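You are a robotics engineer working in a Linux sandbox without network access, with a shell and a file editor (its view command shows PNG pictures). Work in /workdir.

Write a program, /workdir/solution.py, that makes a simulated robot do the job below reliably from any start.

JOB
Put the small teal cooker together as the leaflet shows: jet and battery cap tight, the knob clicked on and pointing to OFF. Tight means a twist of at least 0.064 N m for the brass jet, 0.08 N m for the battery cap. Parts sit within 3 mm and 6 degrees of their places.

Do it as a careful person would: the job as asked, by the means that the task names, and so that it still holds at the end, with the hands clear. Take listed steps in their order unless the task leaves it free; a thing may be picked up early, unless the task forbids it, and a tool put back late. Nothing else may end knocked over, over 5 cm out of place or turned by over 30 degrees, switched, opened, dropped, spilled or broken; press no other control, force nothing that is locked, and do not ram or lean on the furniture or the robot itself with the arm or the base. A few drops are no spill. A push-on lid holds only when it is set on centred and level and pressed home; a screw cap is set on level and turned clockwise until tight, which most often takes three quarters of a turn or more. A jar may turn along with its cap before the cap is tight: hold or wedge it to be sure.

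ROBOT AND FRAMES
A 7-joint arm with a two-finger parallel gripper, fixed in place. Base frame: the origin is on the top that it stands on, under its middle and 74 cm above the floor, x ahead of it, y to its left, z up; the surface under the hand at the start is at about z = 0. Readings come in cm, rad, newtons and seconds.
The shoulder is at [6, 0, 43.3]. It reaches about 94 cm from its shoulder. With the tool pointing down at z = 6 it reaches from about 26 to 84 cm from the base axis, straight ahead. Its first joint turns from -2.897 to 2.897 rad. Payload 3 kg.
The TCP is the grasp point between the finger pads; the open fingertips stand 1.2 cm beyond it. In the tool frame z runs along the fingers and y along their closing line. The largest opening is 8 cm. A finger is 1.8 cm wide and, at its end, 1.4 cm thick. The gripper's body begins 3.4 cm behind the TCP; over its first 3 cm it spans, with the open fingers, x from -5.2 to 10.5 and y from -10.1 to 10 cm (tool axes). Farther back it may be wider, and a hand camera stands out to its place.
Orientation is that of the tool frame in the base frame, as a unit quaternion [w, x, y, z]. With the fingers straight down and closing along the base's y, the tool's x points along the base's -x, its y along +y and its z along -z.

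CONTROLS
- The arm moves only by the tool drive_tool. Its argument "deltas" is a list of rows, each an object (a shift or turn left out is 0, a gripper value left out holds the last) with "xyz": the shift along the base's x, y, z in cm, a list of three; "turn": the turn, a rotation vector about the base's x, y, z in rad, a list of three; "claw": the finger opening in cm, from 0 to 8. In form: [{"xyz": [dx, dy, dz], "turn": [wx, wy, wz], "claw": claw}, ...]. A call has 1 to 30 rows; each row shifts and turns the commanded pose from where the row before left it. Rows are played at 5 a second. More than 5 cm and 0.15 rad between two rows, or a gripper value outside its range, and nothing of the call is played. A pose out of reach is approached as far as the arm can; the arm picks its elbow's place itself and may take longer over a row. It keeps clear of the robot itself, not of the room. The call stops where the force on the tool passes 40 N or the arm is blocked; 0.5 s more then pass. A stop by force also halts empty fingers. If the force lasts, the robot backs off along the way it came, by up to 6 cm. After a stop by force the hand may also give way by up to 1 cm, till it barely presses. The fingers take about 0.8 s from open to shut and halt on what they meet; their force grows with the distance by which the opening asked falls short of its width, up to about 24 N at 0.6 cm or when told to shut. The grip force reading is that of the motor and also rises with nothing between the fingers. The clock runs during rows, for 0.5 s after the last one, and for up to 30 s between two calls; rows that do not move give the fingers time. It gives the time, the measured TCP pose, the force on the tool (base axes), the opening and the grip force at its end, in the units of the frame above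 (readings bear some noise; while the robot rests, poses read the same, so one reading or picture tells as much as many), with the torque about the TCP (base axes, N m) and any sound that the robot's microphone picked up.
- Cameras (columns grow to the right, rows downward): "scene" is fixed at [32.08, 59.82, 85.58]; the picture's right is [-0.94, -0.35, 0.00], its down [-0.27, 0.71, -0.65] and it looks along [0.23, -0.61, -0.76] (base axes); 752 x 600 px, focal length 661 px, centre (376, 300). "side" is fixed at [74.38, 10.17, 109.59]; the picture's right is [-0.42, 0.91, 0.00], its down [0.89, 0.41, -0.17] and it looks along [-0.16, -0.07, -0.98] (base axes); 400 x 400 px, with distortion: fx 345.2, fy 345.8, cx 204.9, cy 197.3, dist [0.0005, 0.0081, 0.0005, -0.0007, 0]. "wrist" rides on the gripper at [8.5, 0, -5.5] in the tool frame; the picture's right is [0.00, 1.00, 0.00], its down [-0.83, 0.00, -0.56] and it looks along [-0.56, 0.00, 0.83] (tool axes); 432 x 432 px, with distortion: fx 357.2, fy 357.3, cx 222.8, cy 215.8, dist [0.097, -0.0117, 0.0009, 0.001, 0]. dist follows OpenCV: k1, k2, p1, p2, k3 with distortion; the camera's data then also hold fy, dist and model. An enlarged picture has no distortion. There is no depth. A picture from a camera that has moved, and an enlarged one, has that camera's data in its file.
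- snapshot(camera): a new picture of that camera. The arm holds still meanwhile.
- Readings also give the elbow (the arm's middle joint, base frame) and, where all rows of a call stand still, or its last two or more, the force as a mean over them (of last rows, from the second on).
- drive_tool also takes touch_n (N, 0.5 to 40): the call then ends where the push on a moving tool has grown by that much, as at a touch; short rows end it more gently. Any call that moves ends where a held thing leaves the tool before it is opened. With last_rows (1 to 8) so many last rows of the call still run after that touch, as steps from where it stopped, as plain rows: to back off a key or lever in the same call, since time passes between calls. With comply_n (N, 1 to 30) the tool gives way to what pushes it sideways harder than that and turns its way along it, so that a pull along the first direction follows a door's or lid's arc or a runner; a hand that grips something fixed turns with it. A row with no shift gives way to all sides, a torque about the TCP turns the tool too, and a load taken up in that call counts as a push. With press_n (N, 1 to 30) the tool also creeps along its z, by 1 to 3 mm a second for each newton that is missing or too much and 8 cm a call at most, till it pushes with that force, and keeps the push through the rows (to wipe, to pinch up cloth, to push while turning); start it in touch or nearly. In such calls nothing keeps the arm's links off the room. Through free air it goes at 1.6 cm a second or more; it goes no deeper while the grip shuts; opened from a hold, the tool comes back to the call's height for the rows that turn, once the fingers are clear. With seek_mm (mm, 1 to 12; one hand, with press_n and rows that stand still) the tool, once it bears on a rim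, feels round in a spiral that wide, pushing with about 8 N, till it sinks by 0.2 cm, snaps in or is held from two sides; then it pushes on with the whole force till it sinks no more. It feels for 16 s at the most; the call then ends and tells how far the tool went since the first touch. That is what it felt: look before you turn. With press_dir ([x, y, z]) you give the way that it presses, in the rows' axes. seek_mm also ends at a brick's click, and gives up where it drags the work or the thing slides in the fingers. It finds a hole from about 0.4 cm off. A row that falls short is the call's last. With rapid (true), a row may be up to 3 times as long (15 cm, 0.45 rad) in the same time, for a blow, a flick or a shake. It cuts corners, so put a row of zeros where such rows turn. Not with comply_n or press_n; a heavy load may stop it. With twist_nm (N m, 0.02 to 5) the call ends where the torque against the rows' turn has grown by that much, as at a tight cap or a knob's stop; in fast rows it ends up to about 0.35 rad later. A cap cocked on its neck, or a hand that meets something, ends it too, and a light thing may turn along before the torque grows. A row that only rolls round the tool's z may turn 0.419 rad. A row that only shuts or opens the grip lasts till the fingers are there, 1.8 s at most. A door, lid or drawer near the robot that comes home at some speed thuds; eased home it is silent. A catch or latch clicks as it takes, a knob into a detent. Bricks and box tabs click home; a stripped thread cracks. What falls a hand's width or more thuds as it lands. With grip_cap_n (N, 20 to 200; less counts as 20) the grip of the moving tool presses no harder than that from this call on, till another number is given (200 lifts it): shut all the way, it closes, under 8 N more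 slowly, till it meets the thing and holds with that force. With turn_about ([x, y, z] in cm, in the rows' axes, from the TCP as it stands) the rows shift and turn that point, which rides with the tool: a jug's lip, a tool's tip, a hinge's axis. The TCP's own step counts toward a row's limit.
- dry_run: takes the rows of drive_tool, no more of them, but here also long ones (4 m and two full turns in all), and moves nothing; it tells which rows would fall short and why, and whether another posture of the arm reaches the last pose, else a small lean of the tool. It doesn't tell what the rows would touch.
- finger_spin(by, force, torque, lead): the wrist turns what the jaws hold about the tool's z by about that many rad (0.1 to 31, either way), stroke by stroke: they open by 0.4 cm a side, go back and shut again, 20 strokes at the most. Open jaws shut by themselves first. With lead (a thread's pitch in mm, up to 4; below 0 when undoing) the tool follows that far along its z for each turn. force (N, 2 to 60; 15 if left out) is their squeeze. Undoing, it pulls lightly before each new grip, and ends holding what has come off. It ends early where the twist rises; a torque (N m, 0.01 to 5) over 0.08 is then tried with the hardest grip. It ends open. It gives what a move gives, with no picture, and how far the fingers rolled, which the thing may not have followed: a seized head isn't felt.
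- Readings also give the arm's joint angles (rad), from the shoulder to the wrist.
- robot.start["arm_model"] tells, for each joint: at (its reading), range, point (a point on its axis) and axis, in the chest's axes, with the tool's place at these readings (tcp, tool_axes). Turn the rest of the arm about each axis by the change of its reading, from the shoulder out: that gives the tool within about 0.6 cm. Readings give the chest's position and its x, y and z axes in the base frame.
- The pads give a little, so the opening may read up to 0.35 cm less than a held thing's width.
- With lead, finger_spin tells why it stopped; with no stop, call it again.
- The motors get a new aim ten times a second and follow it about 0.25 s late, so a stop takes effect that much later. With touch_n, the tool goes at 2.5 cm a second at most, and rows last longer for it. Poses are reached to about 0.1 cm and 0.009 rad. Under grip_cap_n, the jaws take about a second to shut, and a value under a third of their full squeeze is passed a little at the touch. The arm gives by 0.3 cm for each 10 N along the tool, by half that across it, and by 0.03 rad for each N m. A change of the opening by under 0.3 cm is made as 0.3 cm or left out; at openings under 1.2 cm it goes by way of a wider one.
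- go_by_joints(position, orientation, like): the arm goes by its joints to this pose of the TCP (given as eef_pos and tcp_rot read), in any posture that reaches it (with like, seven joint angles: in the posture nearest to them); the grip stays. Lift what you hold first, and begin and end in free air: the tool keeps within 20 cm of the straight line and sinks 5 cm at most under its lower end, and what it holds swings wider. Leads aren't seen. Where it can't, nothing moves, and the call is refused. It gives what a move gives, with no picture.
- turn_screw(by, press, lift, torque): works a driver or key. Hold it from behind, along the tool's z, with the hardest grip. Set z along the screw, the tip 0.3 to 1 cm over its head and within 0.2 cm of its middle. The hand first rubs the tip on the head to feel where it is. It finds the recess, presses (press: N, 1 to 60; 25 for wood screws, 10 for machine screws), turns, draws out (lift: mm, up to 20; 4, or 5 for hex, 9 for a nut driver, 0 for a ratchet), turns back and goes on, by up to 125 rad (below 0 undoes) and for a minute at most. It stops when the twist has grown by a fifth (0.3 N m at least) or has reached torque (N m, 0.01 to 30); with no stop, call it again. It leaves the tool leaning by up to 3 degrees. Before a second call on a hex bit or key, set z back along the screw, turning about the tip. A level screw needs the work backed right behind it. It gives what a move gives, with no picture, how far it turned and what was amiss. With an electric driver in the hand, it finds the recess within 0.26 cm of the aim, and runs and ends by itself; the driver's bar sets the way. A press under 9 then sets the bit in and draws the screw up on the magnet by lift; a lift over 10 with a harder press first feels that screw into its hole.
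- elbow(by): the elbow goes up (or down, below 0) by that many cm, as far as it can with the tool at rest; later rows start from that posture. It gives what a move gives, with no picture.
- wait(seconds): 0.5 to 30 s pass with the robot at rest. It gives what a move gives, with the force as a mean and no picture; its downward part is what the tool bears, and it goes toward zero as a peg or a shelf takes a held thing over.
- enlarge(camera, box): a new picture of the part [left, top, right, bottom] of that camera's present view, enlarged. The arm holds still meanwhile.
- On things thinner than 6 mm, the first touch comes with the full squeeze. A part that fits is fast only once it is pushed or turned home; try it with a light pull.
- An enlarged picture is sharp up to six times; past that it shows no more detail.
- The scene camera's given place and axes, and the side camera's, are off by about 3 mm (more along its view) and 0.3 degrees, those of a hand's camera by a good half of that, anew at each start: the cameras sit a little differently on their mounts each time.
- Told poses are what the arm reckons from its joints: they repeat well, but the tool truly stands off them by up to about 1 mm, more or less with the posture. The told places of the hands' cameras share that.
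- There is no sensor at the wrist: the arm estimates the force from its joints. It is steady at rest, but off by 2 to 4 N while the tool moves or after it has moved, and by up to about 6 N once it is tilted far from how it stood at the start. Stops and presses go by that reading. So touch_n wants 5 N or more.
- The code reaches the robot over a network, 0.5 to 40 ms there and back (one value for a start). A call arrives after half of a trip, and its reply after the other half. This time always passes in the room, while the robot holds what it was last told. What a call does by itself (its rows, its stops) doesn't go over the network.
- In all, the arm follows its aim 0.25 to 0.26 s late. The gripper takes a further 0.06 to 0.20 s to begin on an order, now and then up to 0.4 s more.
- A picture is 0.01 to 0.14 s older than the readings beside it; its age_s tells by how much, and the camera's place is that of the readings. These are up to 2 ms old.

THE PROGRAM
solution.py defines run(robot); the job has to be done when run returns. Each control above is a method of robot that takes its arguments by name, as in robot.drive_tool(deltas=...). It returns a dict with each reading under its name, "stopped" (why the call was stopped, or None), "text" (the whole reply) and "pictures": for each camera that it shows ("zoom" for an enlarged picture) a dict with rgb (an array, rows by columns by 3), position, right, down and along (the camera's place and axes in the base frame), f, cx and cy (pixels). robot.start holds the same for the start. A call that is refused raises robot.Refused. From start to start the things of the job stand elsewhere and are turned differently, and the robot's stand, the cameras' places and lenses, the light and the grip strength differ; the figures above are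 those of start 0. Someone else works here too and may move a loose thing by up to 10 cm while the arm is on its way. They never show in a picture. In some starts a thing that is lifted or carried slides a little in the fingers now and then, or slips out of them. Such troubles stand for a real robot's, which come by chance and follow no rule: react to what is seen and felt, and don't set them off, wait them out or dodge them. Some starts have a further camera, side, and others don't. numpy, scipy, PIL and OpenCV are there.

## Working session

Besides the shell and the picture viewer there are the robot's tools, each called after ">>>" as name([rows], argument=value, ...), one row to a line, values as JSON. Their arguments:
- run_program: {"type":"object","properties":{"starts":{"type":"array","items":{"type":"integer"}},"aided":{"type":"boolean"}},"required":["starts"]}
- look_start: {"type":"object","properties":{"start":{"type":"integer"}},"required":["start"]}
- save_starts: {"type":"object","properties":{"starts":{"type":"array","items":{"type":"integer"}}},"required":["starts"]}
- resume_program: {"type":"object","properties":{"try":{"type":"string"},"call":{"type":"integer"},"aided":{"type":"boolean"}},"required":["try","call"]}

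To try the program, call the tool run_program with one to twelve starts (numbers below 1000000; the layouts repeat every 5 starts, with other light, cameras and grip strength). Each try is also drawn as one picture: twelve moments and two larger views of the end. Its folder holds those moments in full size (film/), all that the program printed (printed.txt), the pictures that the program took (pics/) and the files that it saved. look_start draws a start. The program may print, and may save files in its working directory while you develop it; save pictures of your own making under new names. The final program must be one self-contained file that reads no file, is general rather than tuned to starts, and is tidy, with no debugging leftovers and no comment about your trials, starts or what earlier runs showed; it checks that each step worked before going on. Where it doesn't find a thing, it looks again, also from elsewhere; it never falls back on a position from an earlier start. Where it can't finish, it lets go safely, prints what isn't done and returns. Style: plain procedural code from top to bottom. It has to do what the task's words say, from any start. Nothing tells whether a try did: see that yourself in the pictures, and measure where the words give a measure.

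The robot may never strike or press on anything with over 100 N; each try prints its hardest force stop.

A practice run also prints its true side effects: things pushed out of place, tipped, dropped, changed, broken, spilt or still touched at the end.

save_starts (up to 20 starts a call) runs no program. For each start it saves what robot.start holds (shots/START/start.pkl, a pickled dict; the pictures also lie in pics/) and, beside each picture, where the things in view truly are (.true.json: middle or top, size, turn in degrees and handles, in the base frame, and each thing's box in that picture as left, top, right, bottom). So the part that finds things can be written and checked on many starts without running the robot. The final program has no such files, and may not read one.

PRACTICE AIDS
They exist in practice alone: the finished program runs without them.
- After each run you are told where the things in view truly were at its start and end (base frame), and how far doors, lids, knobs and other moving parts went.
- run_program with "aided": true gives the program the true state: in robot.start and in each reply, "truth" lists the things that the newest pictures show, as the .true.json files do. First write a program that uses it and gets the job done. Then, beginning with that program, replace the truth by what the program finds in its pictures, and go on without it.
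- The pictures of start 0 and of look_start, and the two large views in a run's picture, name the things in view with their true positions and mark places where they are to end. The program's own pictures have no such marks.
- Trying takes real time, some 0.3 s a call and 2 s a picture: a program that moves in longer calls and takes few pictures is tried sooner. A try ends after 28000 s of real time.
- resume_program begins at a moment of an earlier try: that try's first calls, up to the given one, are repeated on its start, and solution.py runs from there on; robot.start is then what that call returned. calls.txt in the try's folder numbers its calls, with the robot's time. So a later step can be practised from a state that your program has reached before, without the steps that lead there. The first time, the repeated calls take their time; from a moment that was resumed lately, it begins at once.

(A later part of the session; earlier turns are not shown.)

>>> run_program(starts=[1,2,3,4,7,8,9,10,11,12], aided=true)

```text
start 1: the program ran to its end; ended at 605 s after 370 calls; force stops 0; side effects: none; picture: runs/024_start1/film.png
truly, at the start (base frame, cm): small teal cooker middle [28.3, -40.1, 4.2], turned 87.0 degrees; mixing tube middle [33.9, -20.9, 3.1], turned 90.0 degrees; copper air collar middle [33.7, -12.7, 1.7], turned 90.0 degrees; spill dish middle [21.1, -16.0, 1.8], turned 90.0 degrees; burner cup middle [32.6, -3.6, 2.1], turned 90.0 degrees; brass flame ring middle [41.5, -17.0, 1.9], turned 90.0 degrees; black burner disc middle [41.3, -7.6, 1.7], turned 90.0 degrees; black pot rest middle [23.2, -68.2, 4.3], turned 90.0 degrees; spark battery middle [17.0, -3.2, 3.5], turned 90.0 degrees; chrome dial ring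 middle [39.8, -76.3, 1.5], turned 90.0 degrees; brass jet middle [39.6, -59.3, 1.9], turned 90.0 degrees; battery cap middle [23.8, -3.1, 2.4], turned 90.0 degrees; pointer knob middle [39.7, -67.6, 2.3], turned 90.0 degrees; cooker parts board middle [29.1, -11.9, 1.1], turned 90.0 degrees
truly, at the end (base frame, cm): small teal cooker middle [28.4, -39.9, 4.2], turned 88.0 degrees; mixing tube middle [26.6, -39.9, 6.1], turned 88.0 degrees; copper air collar middle [26.6, -39.9, 5.1], turned 59.0 degrees; spill dish middle [26.6, -39.8, 6.3], turned 103.0 degrees; burner cup middle [26.6, -39.9, 8.3], turned 43.0 degrees; brass flame ring middle [26.6, -39.9, 9.6], turned 60.0 degrees; black burner disc middle [26.7, -39.9, 10.5], turned 43.0 degrees; black pot rest middle [26.5, -39.9, 9.5], turned -93.0 degrees; spark battery middle [40.1, -47.4, 6.5], turned 91.0 degrees; chrome dial ring middle [40.7, -33.4, 6.7], turned -77.0 degrees; brass jet middle [26.6, -39.9, 5.9], turned 148.0 degrees; battery cap middle [40.0, -47.5, 8.0], turned 62.0 degrees; pointer knob middle [40.6, -33.5, 8.5], turned 87.0 degrees; cooker parts board middle [28.7, -68.2, 0.5], turned 90.0 degrees; cooker leaflet middle [-1.7, -40.5, 13.3], turned 84.0 degrees
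Setback: the battery cap is not where it was seen.
The cooker is put together.

start 2: the program ran to its end; ended at 607 s after 373 calls; force stops 0; side effects: none; picture: runs/024_start2/film.png
truly, at the start (base frame, cm): small teal cooker middle [49.1, -7.9, 4.2], turned 136.0 degrees; mixing tube middle [39.8, 11.4, 3.1], turned 139.0 degrees; copper air collar middle [33.5, 16.7, 1.7], turned 139.0 degrees; spill dish middle [27.6, 5.1, 1.8], turned 139.0 degrees; burner cup middle [26.0, 21.9, 2.1], turned 139.0 degrees; brass flame ring middle [41.9, 19.6, 1.9], turned 139.0 degrees; black burner disc middle [34.7, 25.7, 1.7], turned 139.0 degrees; black pot rest middle [65.9, -30.9, 4.3], turned 136.0 degrees; spark battery middle [15.4, 10.5, 3.5], turned 139.0 degrees; chrome dial ring middle [83.3, -24.8, 1.5], turned 136.0 degrees; brass jet middle [71.2, -12.9, 1.9], turned 136.0 degrees; battery cap middle [19.8, 15.6, 2.4], turned 139.0 degrees; pointer knob middle [77.1, -18.7, 2.3], turned 136.0 degrees; cooker parts board middle [29.9, 13.7, 1.1], turned 139.0 degrees
truly, at the end (base frame, cm): small teal cooker middle [49.1, -7.9, 4.2], turned 136.0 degrees; mixing tube middle [47.8, -9.2, 6.1], turned 45.0 degrees; copper air collar middle [47.8, -9.2, 5.1], turned 95.0 degrees; spill dish middle [47.8, -9.2, 6.3], turned 140.0 degrees; burner cup middle [47.8, -9.3, 8.3], turned 79.0 degrees; brass flame ring middle [47.9, -9.3, 9.6], turned 95.0 degrees; black burner disc middle [47.9, -9.3, 10.5], turned 82.0 degrees; black pot rest middle [47.8, -9.3, 9.5], turned -44.0 degrees; spark battery middle [62.5, -4.2, 6.5], turned 93.0 degrees; chrome dial ring middle [52.4, 5.5, 6.7], turned -30.0 degrees; brass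 jet middle [47.9, -9.2, 5.9], turned -167.0 degrees; battery cap middle [62.5, -4.2, 8.0], turned 111.0 degrees; pointer knob middle [52.4, 5.6, 8.5], turned 136.0 degrees; cooker parts board middle [69.8, -26.9, 0.5], turned 136.0 degrees; cooker leaflet middle [29.2, -30.5, 13.3], turned 136.0 degrees
Setback: the pot rest slipped out of the fingers.
The cooker is put together.

start 3: the program ran to its end; ended at 609 s after 358 calls; force stops 0; side effects: none; picture: runs/024_start3/film.png
truly, at the start (base frame, cm): small teal cooker middle [49.8, -6.2, 4.2], turned 140.0 degrees; mixing tube middle [39.6, 11.2, 3.1], turned 134.0 degrees; copper air collar middle [33.7, 17.0, 1.7], turned 134.0 degrees; spill dish middle [26.9, 5.9, 1.8], turned 134.0 degrees; burner cup middle [26.7, 22.8, 2.1], turned 134.0 degrees; brass flame ring middle [42.4, 19.2, 1.9], turned 134.0 degrees; black burner disc middle [35.8, 25.8, 1.7], turned 134.0 degrees; black pot rest middle [66.0, -31.4, 4.3], turned 134.0 degrees; spark battery middle [15.1, 12.4, 3.5], turned 134.0 degrees; chrome dial ring middle [83.6, -25.8, 1.5], turned 134.0 degrees; brass jet middle [71.8, -13.6, 1.9], turned 134.0 degrees; battery cap middle [20.0, 17.1, 2.4], turned 134.0 degrees; pointer knob middle [77.6, -19.6, 2.3], turned 134.0 degrees; cooker leaflet middle [26.3, -29.8, 13.3], turned 130.0 degrees
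truly, at the end (base frame, cm): small teal cooker middle [49.8, -6.2, 4.2], turned 140.0 degrees; mixing tube middle [48.5, -7.6, 6.1], turned 136.0 degrees; copper air collar middle [48.6, -7.6, 5.1], turned 93.0 degrees; spill dish middle [48.6, -7.6, 6.3], turned 108.0 degrees; burner cup middle [48.5, -7.6, 8.3], turned 76.0 degrees; brass flame ring middle [48.5, -7.5, 9.6], turned 123.0 degrees; black burner disc middle [48.5, -7.5, 10.5], turned 78.0 degrees; black pot rest middle [48.7, -7.6, 9.5], turned -40.0 degrees; spark battery middle [62.8, -1.6, 6.5], turned 168.0 degrees; chrome dial ring middle [52.2, 7.4, 6.7], turned -27.0 degrees; brass jet middle [48.6, -7.6, 5.9], turned -161.0 degrees; battery cap middle [62.8, -1.6, 8.0], turned 94.0 degrees; pointer knob middle [52.1, 7.4, 8.5], turned 140.0 degrees; cooker parts board middle [70.1, -27.6, 0.5], turned 134.0 degrees; cooker leaflet middle [26.3, -29.8, 13.3], turned 130.0 degrees
The cooker is put together.

start 4: the program ran to its end; ended at 619 s after 379 calls; force stops 1, the hardest at 40 N; side effects: none; picture: runs/024_start4/film.png
truly, at the start (base frame, cm): small teal cooker middle [28.6, -39.1, 4.2], turned 89.0 degrees; mixing tube middle [35.5, -19.5, 3.1], turned 91.0 degrees; copper air collar middle [35.1, -11.3, 1.7], turned 91.0 degrees; spill dish middle [22.6, -14.7, 1.8], turned 91.0 degrees; burner cup middle [34.0, -2.2, 2.1], turned 91.0 degrees; brass flame ring middle [43.0, -15.5, 1.9], turned 91.0 degrees; black burner disc middle [42.6, -6.1, 1.7], turned 91.0 degrees; black pot rest middle [23.5, -67.2, 4.3], turned 90.0 degrees; spark battery middle [18.4, -1.9, 3.5], turned 91.0 degrees; chrome dial ring middle [40.0, -75.3,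 1.5], turned 90.0 degrees; brass jet middle [39.9, -58.3, 1.9], turned 90.0 degrees; battery cap middle [25.2, -1.8, 2.4], turned 91.0 degrees; pointer knob middle [39.9, -66.6, 2.3], turned 90.0 degrees; cooker parts board middle [30.5, -10.5, 1.1], turned 91.0 degrees
truly, at the end (base frame, cm): small teal cooker middle [28.6, -39.1, 4.2], turned 89.0 degrees; mixing tube middle [26.8, -39.1, 6.1], turned 0.0 degrees; copper air collar middle [26.9, -39.1, 5.1], turned 44.0 degrees; spill dish middle [26.8, -39.1, 6.3], turned 105.0 degrees; burner cup middle [26.8, -39.2, 8.3], turned 30.0 degrees; brass flame ring middle [26.8, -39.2, 9.6], turned 56.0 degrees; black burner disc middle [26.8, -39.3, 10.5], turned 45.0 degrees; black pot rest middle [26.8, -39.2, 9.5], turned -91.0 degrees; spark battery middle [40.5, -46.4, 6.5], turned 89.0 degrees; chrome dial ring middle [40.7, -32.4, 6.7], turned -79.0 degrees; brass jet middle [26.8, -39.0, 5.9], turned 150.0 degrees; battery cap middle [40.4, -46.3, 8.0], turned 49.0 degrees; pointer knob middle [40.7, -32.3, 8.5], turned 89.0 degrees; cooker parts board middle [29.0, -67.2, 0.5], turned 90.0 degrees; cooker leaflet middle [-4.0, -42.4, 13.3], turned 100.0 degrees
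Setback: there is no clear way to the pose that is needed.
Setback: the battery is not where it was seen.
The cooker is put together.

start 7: the program ran to its end; ended at 644 s after 403 calls; force stops 0; side effects: none; picture: runs/024_start7/film.png
truly, at the start (base frame, cm): small teal cooker middle [49.1, -7.9, 4.2], turned 136.0 degrees; mixing tube middle [39.8, 11.4, 3.1], turned 139.0 degrees; copper air collar middle [33.5, 16.7, 1.7], turned 139.0 degrees; spill dish middle [27.6, 5.1, 1.8], turned 139.0 degrees; burner cup middle [26.0, 21.9, 2.1], turned 139.0 degrees; brass flame ring middle [41.9, 19.7, 1.9], turned 139.0 degrees; black burner disc middle [34.7, 25.7, 1.7], turned 139.0 degrees; black pot rest middle [66.0, -30.8, 4.3], turned 136.0 degrees; spark battery middle [15.3, 10.5, 3.5], turned 139.0 degrees; chrome dial ring middle [83.3, -24.7, 1.5], turned 136.0 degrees; brass jet middle [71.2, -12.9, 1.9], turned 136.0 degrees; battery cap middle [19.8, 15.6, 2.4], turned 139.0 degrees; pointer knob middle [77.1, -18.7, 2.3], turned 136.0 degrees; cooker parts board middle [29.9, 13.7, 1.1], turned 139.0 degrees
truly, at the end (base frame, cm): small teal cooker middle [49.1, -7.8, 4.2], turned 136.0 degrees; mixing tube middle [47.8, -9.2, 6.1], turned 47.0 degrees; copper air collar middle [47.8, -9.2, 5.1], turned 95.0 degrees; spill dish middle [47.9, -9.1, 6.3], turned 140.0 degrees; burner cup middle [47.8, -9.2, 8.3], turned 81.0 degrees; brass flame ring middle [47.8, -9.2, 9.6], turned 95.0 degrees; black burner disc middle [47.8, -9.1, 10.5], turned 80.0 degrees; black pot rest middle [47.9, -9.2, 9.5], turned -44.0 degrees; spark battery middle [62.4, -4.1, 6.5], turned 170.0 degrees; chrome dial ring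 middle [52.3, 5.6, 6.7], turned -30.0 degrees; brass jet middle [47.8, -9.2, 5.9], turned -162.0 degrees; battery cap middle [62.4, -4.1, 8.0], turned 112.0 degrees; pointer knob middle [52.3, 5.6, 8.5], turned 136.0 degrees; cooker parts board middle [69.8, -26.9, 0.5], turned 136.0 degrees; cooker leaflet middle [29.2, -30.4, 13.3], turned 136.0 degrees
Setback: the knob is not seen clearly in the fingers.
Setback: the knob is not seen clearly in the fingers.
Setback: the knob does not lie as it should.
The cooker is put together.

start 8: the program ran to its end; ended at 624 s after 371 calls; force stops 0; side effects: none; picture: runs/024_start8/film.png
truly, at the start (base frame, cm): small teal cooker middle [49.8, -6.3, 4.2], turned 140.0 degrees; mixing tube middle [39.6, 11.2, 3.1], turned 134.0 degrees; copper air collar middle [33.8, 16.9, 1.7], turned 134.0 degrees; spill dish middle [26.9, 5.9, 1.8], turned 134.0 degrees; burner cup middle [26.7, 22.8, 2.1], turned 134.0 degrees; brass flame ring middle [42.4, 19.2, 1.9], turned 134.0 degrees; black burner disc middle [35.8, 25.8, 1.7], turned 134.0 degrees; black pot rest middle [66.0, -31.4, 4.3], turned 134.0 degrees; spark battery middle [15.1, 12.4, 3.5], turned 134.0 degrees; chrome dial ring middle [83.6, -25.9, 1.5], turned 134.0 degrees; brass jet middle [71.8, -13.6, 1.9], turned 134.0 degrees; battery cap middle [20.0, 17.1, 2.4], turned 134.0 degrees; pointer knob middle [77.5, -19.6, 2.3], turned 134.0 degrees; cooker leaflet middle [26.3, -29.9, 13.3], turned 130.0 degrees; cooker parts board middle [70.0, -27.6, 0.5], turned 134.0 degrees
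truly, at the end (base frame, cm): small teal cooker middle [49.8, -6.2, 4.2], turned 140.0 degrees; mixing tube middle [48.7, -7.6, 6.1], turned 97.0 degrees; copper air collar middle [48.8, -7.6, 5.1], turned 92.0 degrees; spill dish middle [48.6, -7.7, 6.3], turned 108.0 degrees; burner cup middle [48.8, -7.6, 8.3], turned 74.0 degrees; brass flame ring middle [48.8, -7.6, 9.6], turned 124.0 degrees; black burner disc middle [48.9, -7.6, 10.5], turned 78.0 degrees; black pot rest middle [48.5, -7.6, 9.5], turned -40.0 degrees; spark battery middle [62.9, -1.6, 6.5], turned -177.0 degrees; chrome dial ring middle [52.1, 7.4, 6.7], turned -26.0 degrees; brass jet middle [48.6, -7.6, 5.9], turned -152.0 degrees; battery cap middle [62.9, -1.6, 8.0], turned 95.0 degrees; pointer knob middle [52.2, 7.4, 8.5], turned 139.0 degrees; cooker parts board middle [70.0, -27.6, 0.5], turned 134.0 degrees; cooker leaflet middle [26.3, -29.9, 13.3], turned 130.0 degrees
Setback: the mixing tube is not where it was seen.
The cooker is put together.

start 9: the program ran to its end; ended at 651 s after 409 calls; force stops 0; side effects: none; picture: runs/024_start9/film.png
truly, at the start (base frame, cm): small teal cooker middle [28.6, -39.1, 4.2], turned 89.0 degrees; mixing tube middle [35.5, -19.5, 3.1], turned 91.0 degrees; copper air collar middle [35.1, -11.3, 1.7], turned 91.0 degrees; spill dish middle [22.6, -14.7, 1.8], turned 91.0 degrees; burner cup middle [34.0, -2.2, 2.1], turned 91.0 degrees; brass flame ring middle [43.0, -15.5, 1.9], turned 91.0 degrees; black burner disc middle [42.6, -6.1, 1.7], turned 91.0 degrees; black pot rest middle [23.5, -67.2, 4.3], turned 90.0 degrees; spark battery middle [18.4, -1.9, 3.5], turned 91.0 degrees; chrome dial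 ring middle [40.0, -75.3, 1.5], turned 90.0 degrees; brass jet middle [39.9, -58.3, 1.9], turned 90.0 degrees; battery cap middle [25.2, -1.8, 2.4], turned 91.0 degrees; pointer knob middle [39.9, -66.6, 2.3], turned 90.0 degrees; cooker parts board middle [30.5, -10.5, 1.1], turned 91.0 degrees
truly, at the end (base frame, cm): small teal cooker middle [28.6, -39.0, 4.2], turned 89.0 degrees; mixing tube middle [26.7, -38.9, 6.1], turned 89.0 degrees; copper air collar middle [26.7, -38.8, 5.1], turned 44.0 degrees; spill dish middle [26.7, -39.0, 6.3], turned 90.0 degrees; burner cup middle [26.7, -38.8, 8.3], turned 29.0 degrees; brass flame ring middle [26.7, -38.8, 9.6], turned 59.0 degrees; black burner disc middle [26.8, -38.8, 10.5], turned 45.0 degrees; black pot rest middle [26.7, -39.1, 9.5], turned -91.0 degrees; chrome dial ring middle [40.6, -32.3, 6.7], turned -76.0 degrees; brass jet middle [26.8, -39.0, 5.9], turned 147.0 degrees; battery cap middle [40.4, -46.3, 8.0], turned 47.0 degrees; pointer knob middle [40.7, -32.3, 8.5], turned 89.0 degrees; cooker parts board middle [29.0, -67.2, 0.5], turned 90.0 degrees; cooker leaflet middle [-4.0, -42.4, 13.3], turned 100.0 degrees
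Setback: the jet is not where it was seen.
Setback: there is no clear way to the pose that is needed.
Setback: the battery is not where it was seen.
Setback: the battery is not where it was seen.
The cooker is put together.

start 10: the program ran to its end; ended at 64 s after 61 calls; force stops 0; side effects: none; picture: runs/024_start10/film.png
truly, at the start (base frame, cm): small teal cooker middle [49.9, -8.3, 4.2], turned 136.0 degrees; mixing tube middle [39.9, 11.6, 3.1], turned 138.0 degrees; copper air collar middle [33.7, 16.9, 1.7], turned 138.0 degrees; spill dish middle [27.7, 5.4, 1.8], turned 138.0 degrees; burner cup middle [26.2, 22.3, 2.1], turned 138.0 degrees; brass flame ring middle [42.1, 19.8, 1.9], turned 138.0 degrees; black burner disc middle [35.0, 25.9, 1.7], turned 138.0 degrees; black pot rest middle [65.6, -31.6, 4.3], turned 135.0 degrees; spark battery middle [15.4, 11.0, 3.5], turned 138.0 degrees; chrome dial ring middle [83.0, -25.7, 1.5], turned 135.0 degrees; brass jet middle [71.0, -13.7, 1.9], turned 135.0 degrees; battery cap middle [20.0, 16.0, 2.4], turned 138.0 degrees; pointer knob middle [76.9, -19.6, 2.3], turned 135.0 degrees; cooker parts board middle [30.0, 14.0, 1.1], turned 138.0 degrees
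truly, at the end (base frame, cm): small teal cooker middle [49.9, -8.3, 4.2], turned 136.0 degrees; mixing tube middle [39.9, 11.6, 3.1], turned 138.0 degrees; copper air collar middle [33.7, 16.9, 1.7], turned 138.0 degrees; spill dish middle [27.7, 5.4, 1.8], turned 138.0 degrees; burner cup middle [26.2, 22.3, 2.1], turned 138.0 degrees; brass flame ring middle [42.1, 19.8, 1.9], turned 138.0 degrees; black burner disc middle [35.0, 25.9, 1.7], turned 138.0 degrees; black pot rest middle [65.6, -31.6, 4.3], turned 135.0 degrees; spark battery middle [15.4, 11.0, 3.5], turned 138.0 degrees; chrome dial ring middle [83.0, -25.7, 1.5], turned 135.0 degrees; brass jet middle [64.3, -17.2, 1.9], turned 115.0 degrees; battery cap middle [20.0, 16.0, 2.4], turned 138.0 degrees; pointer knob middle [76.9, -19.6, 2.3], turned 135.0 degrees; cooker parts board middle [69.4, -27.7, 0.5], turned 135.0 degrees; cooker leaflet middle [29.3, -29.4, 13.3], turned 132.0 degrees
Setback: the jet is not where it was seen.
Setback: there is no clear way to the pose that is needed.
Setback: there is no clear way to the pose that is needed.
Setback: there is no clear way to the pose that is needed.
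Setback: there is no clear way to the pose that is needed.
Setback: there is no clear way to the pose that is needed.
Setback: there is no clear way to the pose that is needed.
Not done: jet, mixing tube, air collar, spill dish, burner cup, flame ring, burner disc, battery, battery cap,

start 11: the program ran to its end; ended at 594 s after 366 calls; force stops 0; side effects: none; picture: runs/024_start11/film.png
truly, at the start (base frame, cm): small teal cooker middle [28.3, -40.1, 4.2], turned 87.0 degrees; mixing tube middle [33.9, -20.9, 3.1], turned 90.0 degrees; copper air collar middle [33.7, -12.7, 1.7], turned 90.0 degrees; spill dish middle [21.1, -15.9, 1.8], turned 90.0 degrees; burner cup middle [32.6, -3.6, 2.1], turned 90.0 degrees; brass flame ring middle [41.5, -17.0, 1.9], turned 90.0 degrees; black burner disc middle [41.3, -7.6, 1.7], turned 90.0 degrees; black pot rest middle [23.2, -68.2, 4.3], turned 90.0 degrees; spark battery middle [17.0, -3.2, 3.5], turned 90.0 degrees; chrome dial ring middle [39.8, -76.3, 1.5], turned 90.0 degrees; brass jet middle [39.6, -59.3, 1.9], turned 90.0 degrees; battery cap middle [23.8, -3.1, 2.4], turned 90.0 degrees; pointer knob middle [39.7, -67.6, 2.3], turned 90.0 degrees; cooker leaflet middle [-1.7, -40.5, 13.3], turned 84.0 degrees
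truly, at the end (base frame, cm): small teal cooker middle [28.3, -40.1, 4.2], turned 87.0 degrees; mixing tube middle [26.5, -39.9, 6.1], turned 86.0 degrees; copper air collar middle [26.5, -39.9, 5.1], turned 58.0 degrees; spill dish middle [26.5, -39.9, 6.3], turned 103.0 degrees; burner cup middle [26.5, -40.0, 8.3], turned 28.0 degrees; brass flame ring middle [26.5, -40.0, 9.6], turned 58.0 degrees; black burner disc middle [26.6, -39.9, 10.5], turned 42.0 degrees; black pot rest middle [26.5, -40.0, 9.5], turned -93.0 degrees; spark battery middle [39.9, -47.6, 6.5], turned 88.0 degrees; chrome dial ring middle [40.6, -33.7, 6.7], turned -78.0 degrees; brass jet middle [26.5, -40.0, 5.9], turned 149.0 degrees; battery cap middle [40.0, -47.6, 8.0], turned 47.0 degrees; pointer knob middle [40.6, -33.6, 8.5], turned 87.0 degrees; cooker parts board middle [28.7, -68.2, 0.5], turned 90.0 degrees; cooker leaflet middle [-1.7, -40.5, 13.3], turned 84.0 degrees
Setback: the battery cap is not where it was seen.
The cooker is put together.

start 12: the program ran to its end; ended at 607 s after 370 calls; force stops 0; side effects: none; picture: runs/024_start12/film.png
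truly, at the start (base frame, cm): small teal cooker middle [49.1, -7.9, 4.2], turned 136.0 degrees; mixing tube middle [39.8, 11.4, 3.1], turned 139.0 degrees; copper air collar middle [33.5, 16.7, 1.7], turned 139.0 degrees; spill dish middle [27.6, 5.1, 1.8], turned 139.0 degrees; burner cup middle [26.0, 21.9, 2.1], turned 139.0 degrees; brass flame ring middle [41.9, 19.7, 1.9], turned 139.0 degrees; black burner disc middle [34.7, 25.7, 1.7], turned 139.0 degrees; black pot rest middle [66.0, -30.8, 4.3], turned 136.0 degrees; spark battery middle [15.3, 10.5, 3.5], turned 139.0 degrees; chrome dial ring middle [83.3, -24.7, 1.5], turned 136.0 degrees; brass jet middle [71.2, -12.9, 1.9], turned 136.0 degrees; battery cap middle [19.8, 15.6, 2.4], turned 139.0 degrees; pointer knob middle [77.1, -18.7, 2.3], turned 136.0 degrees; cooker leaflet middle [29.2, -30.4, 13.3], turned 136.0 degrees; cooker parts board middle [69.8, -26.9, 0.5], turned 136.0 degrees
truly, at the end (base frame, cm): small teal cooker middle [49.1, -7.9, 4.2], turned 136.0 degrees; mixing tube middle [47.9, -9.2, 6.1], turned 45.0 degrees; copper air collar middle [47.9, -9.2, 5.1], turned 94.0 degrees; spill dish middle [47.9, -9.2, 6.3], turned 138.0 degrees; burner cup middle [47.9, -9.2, 8.3], turned 80.0 degrees; brass flame ring middle [47.9, -9.1, 9.6], turned 95.0 degrees; black burner disc middle [47.8, -9.1, 10.5], turned 80.0 degrees; black pot rest middle [47.9, -9.3, 9.5], turned -44.0 degrees; spark battery middle [62.5, -4.2, 6.5], turned 171.0 degrees; chrome dial ring middle [52.3, 5.5, 6.7], turned -28.0 degrees; brass jet middle [47.8, -9.3, 5.9], turned -163.0 degrees; battery cap middle [62.4, -4.1, 8.0], turned 112.0 degrees; pointer knob middle [52.3, 5.5, 8.5],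 turned 137.0 degrees; cooker parts board middle [69.8, -26.9, 0.5], turned 136.0 degrees; cooker leaflet middle [29.2, -30.4, 13.3], turned 136.0 degrees
Setback: the spill dish slipped out of the fingers.
The cooker is put together.
```

```bash
cd /workdir; ls runs | tail -15; wc -l src/*.py
```

```text
021_start3
022_start0
022_start3
023_start5
023_start6
024_start1
024_start10
024_start11
024_start12
024_start2
024_start3
024_start4
024_start7
024_start8
024_start9
   93 src/a_head.py
  133 src/b_shapes.py
  196 src/c_arm.py
  144 src/d_vision.py
  277 src/e_look.py
  299 src/f_steps.py
 1142 total
```

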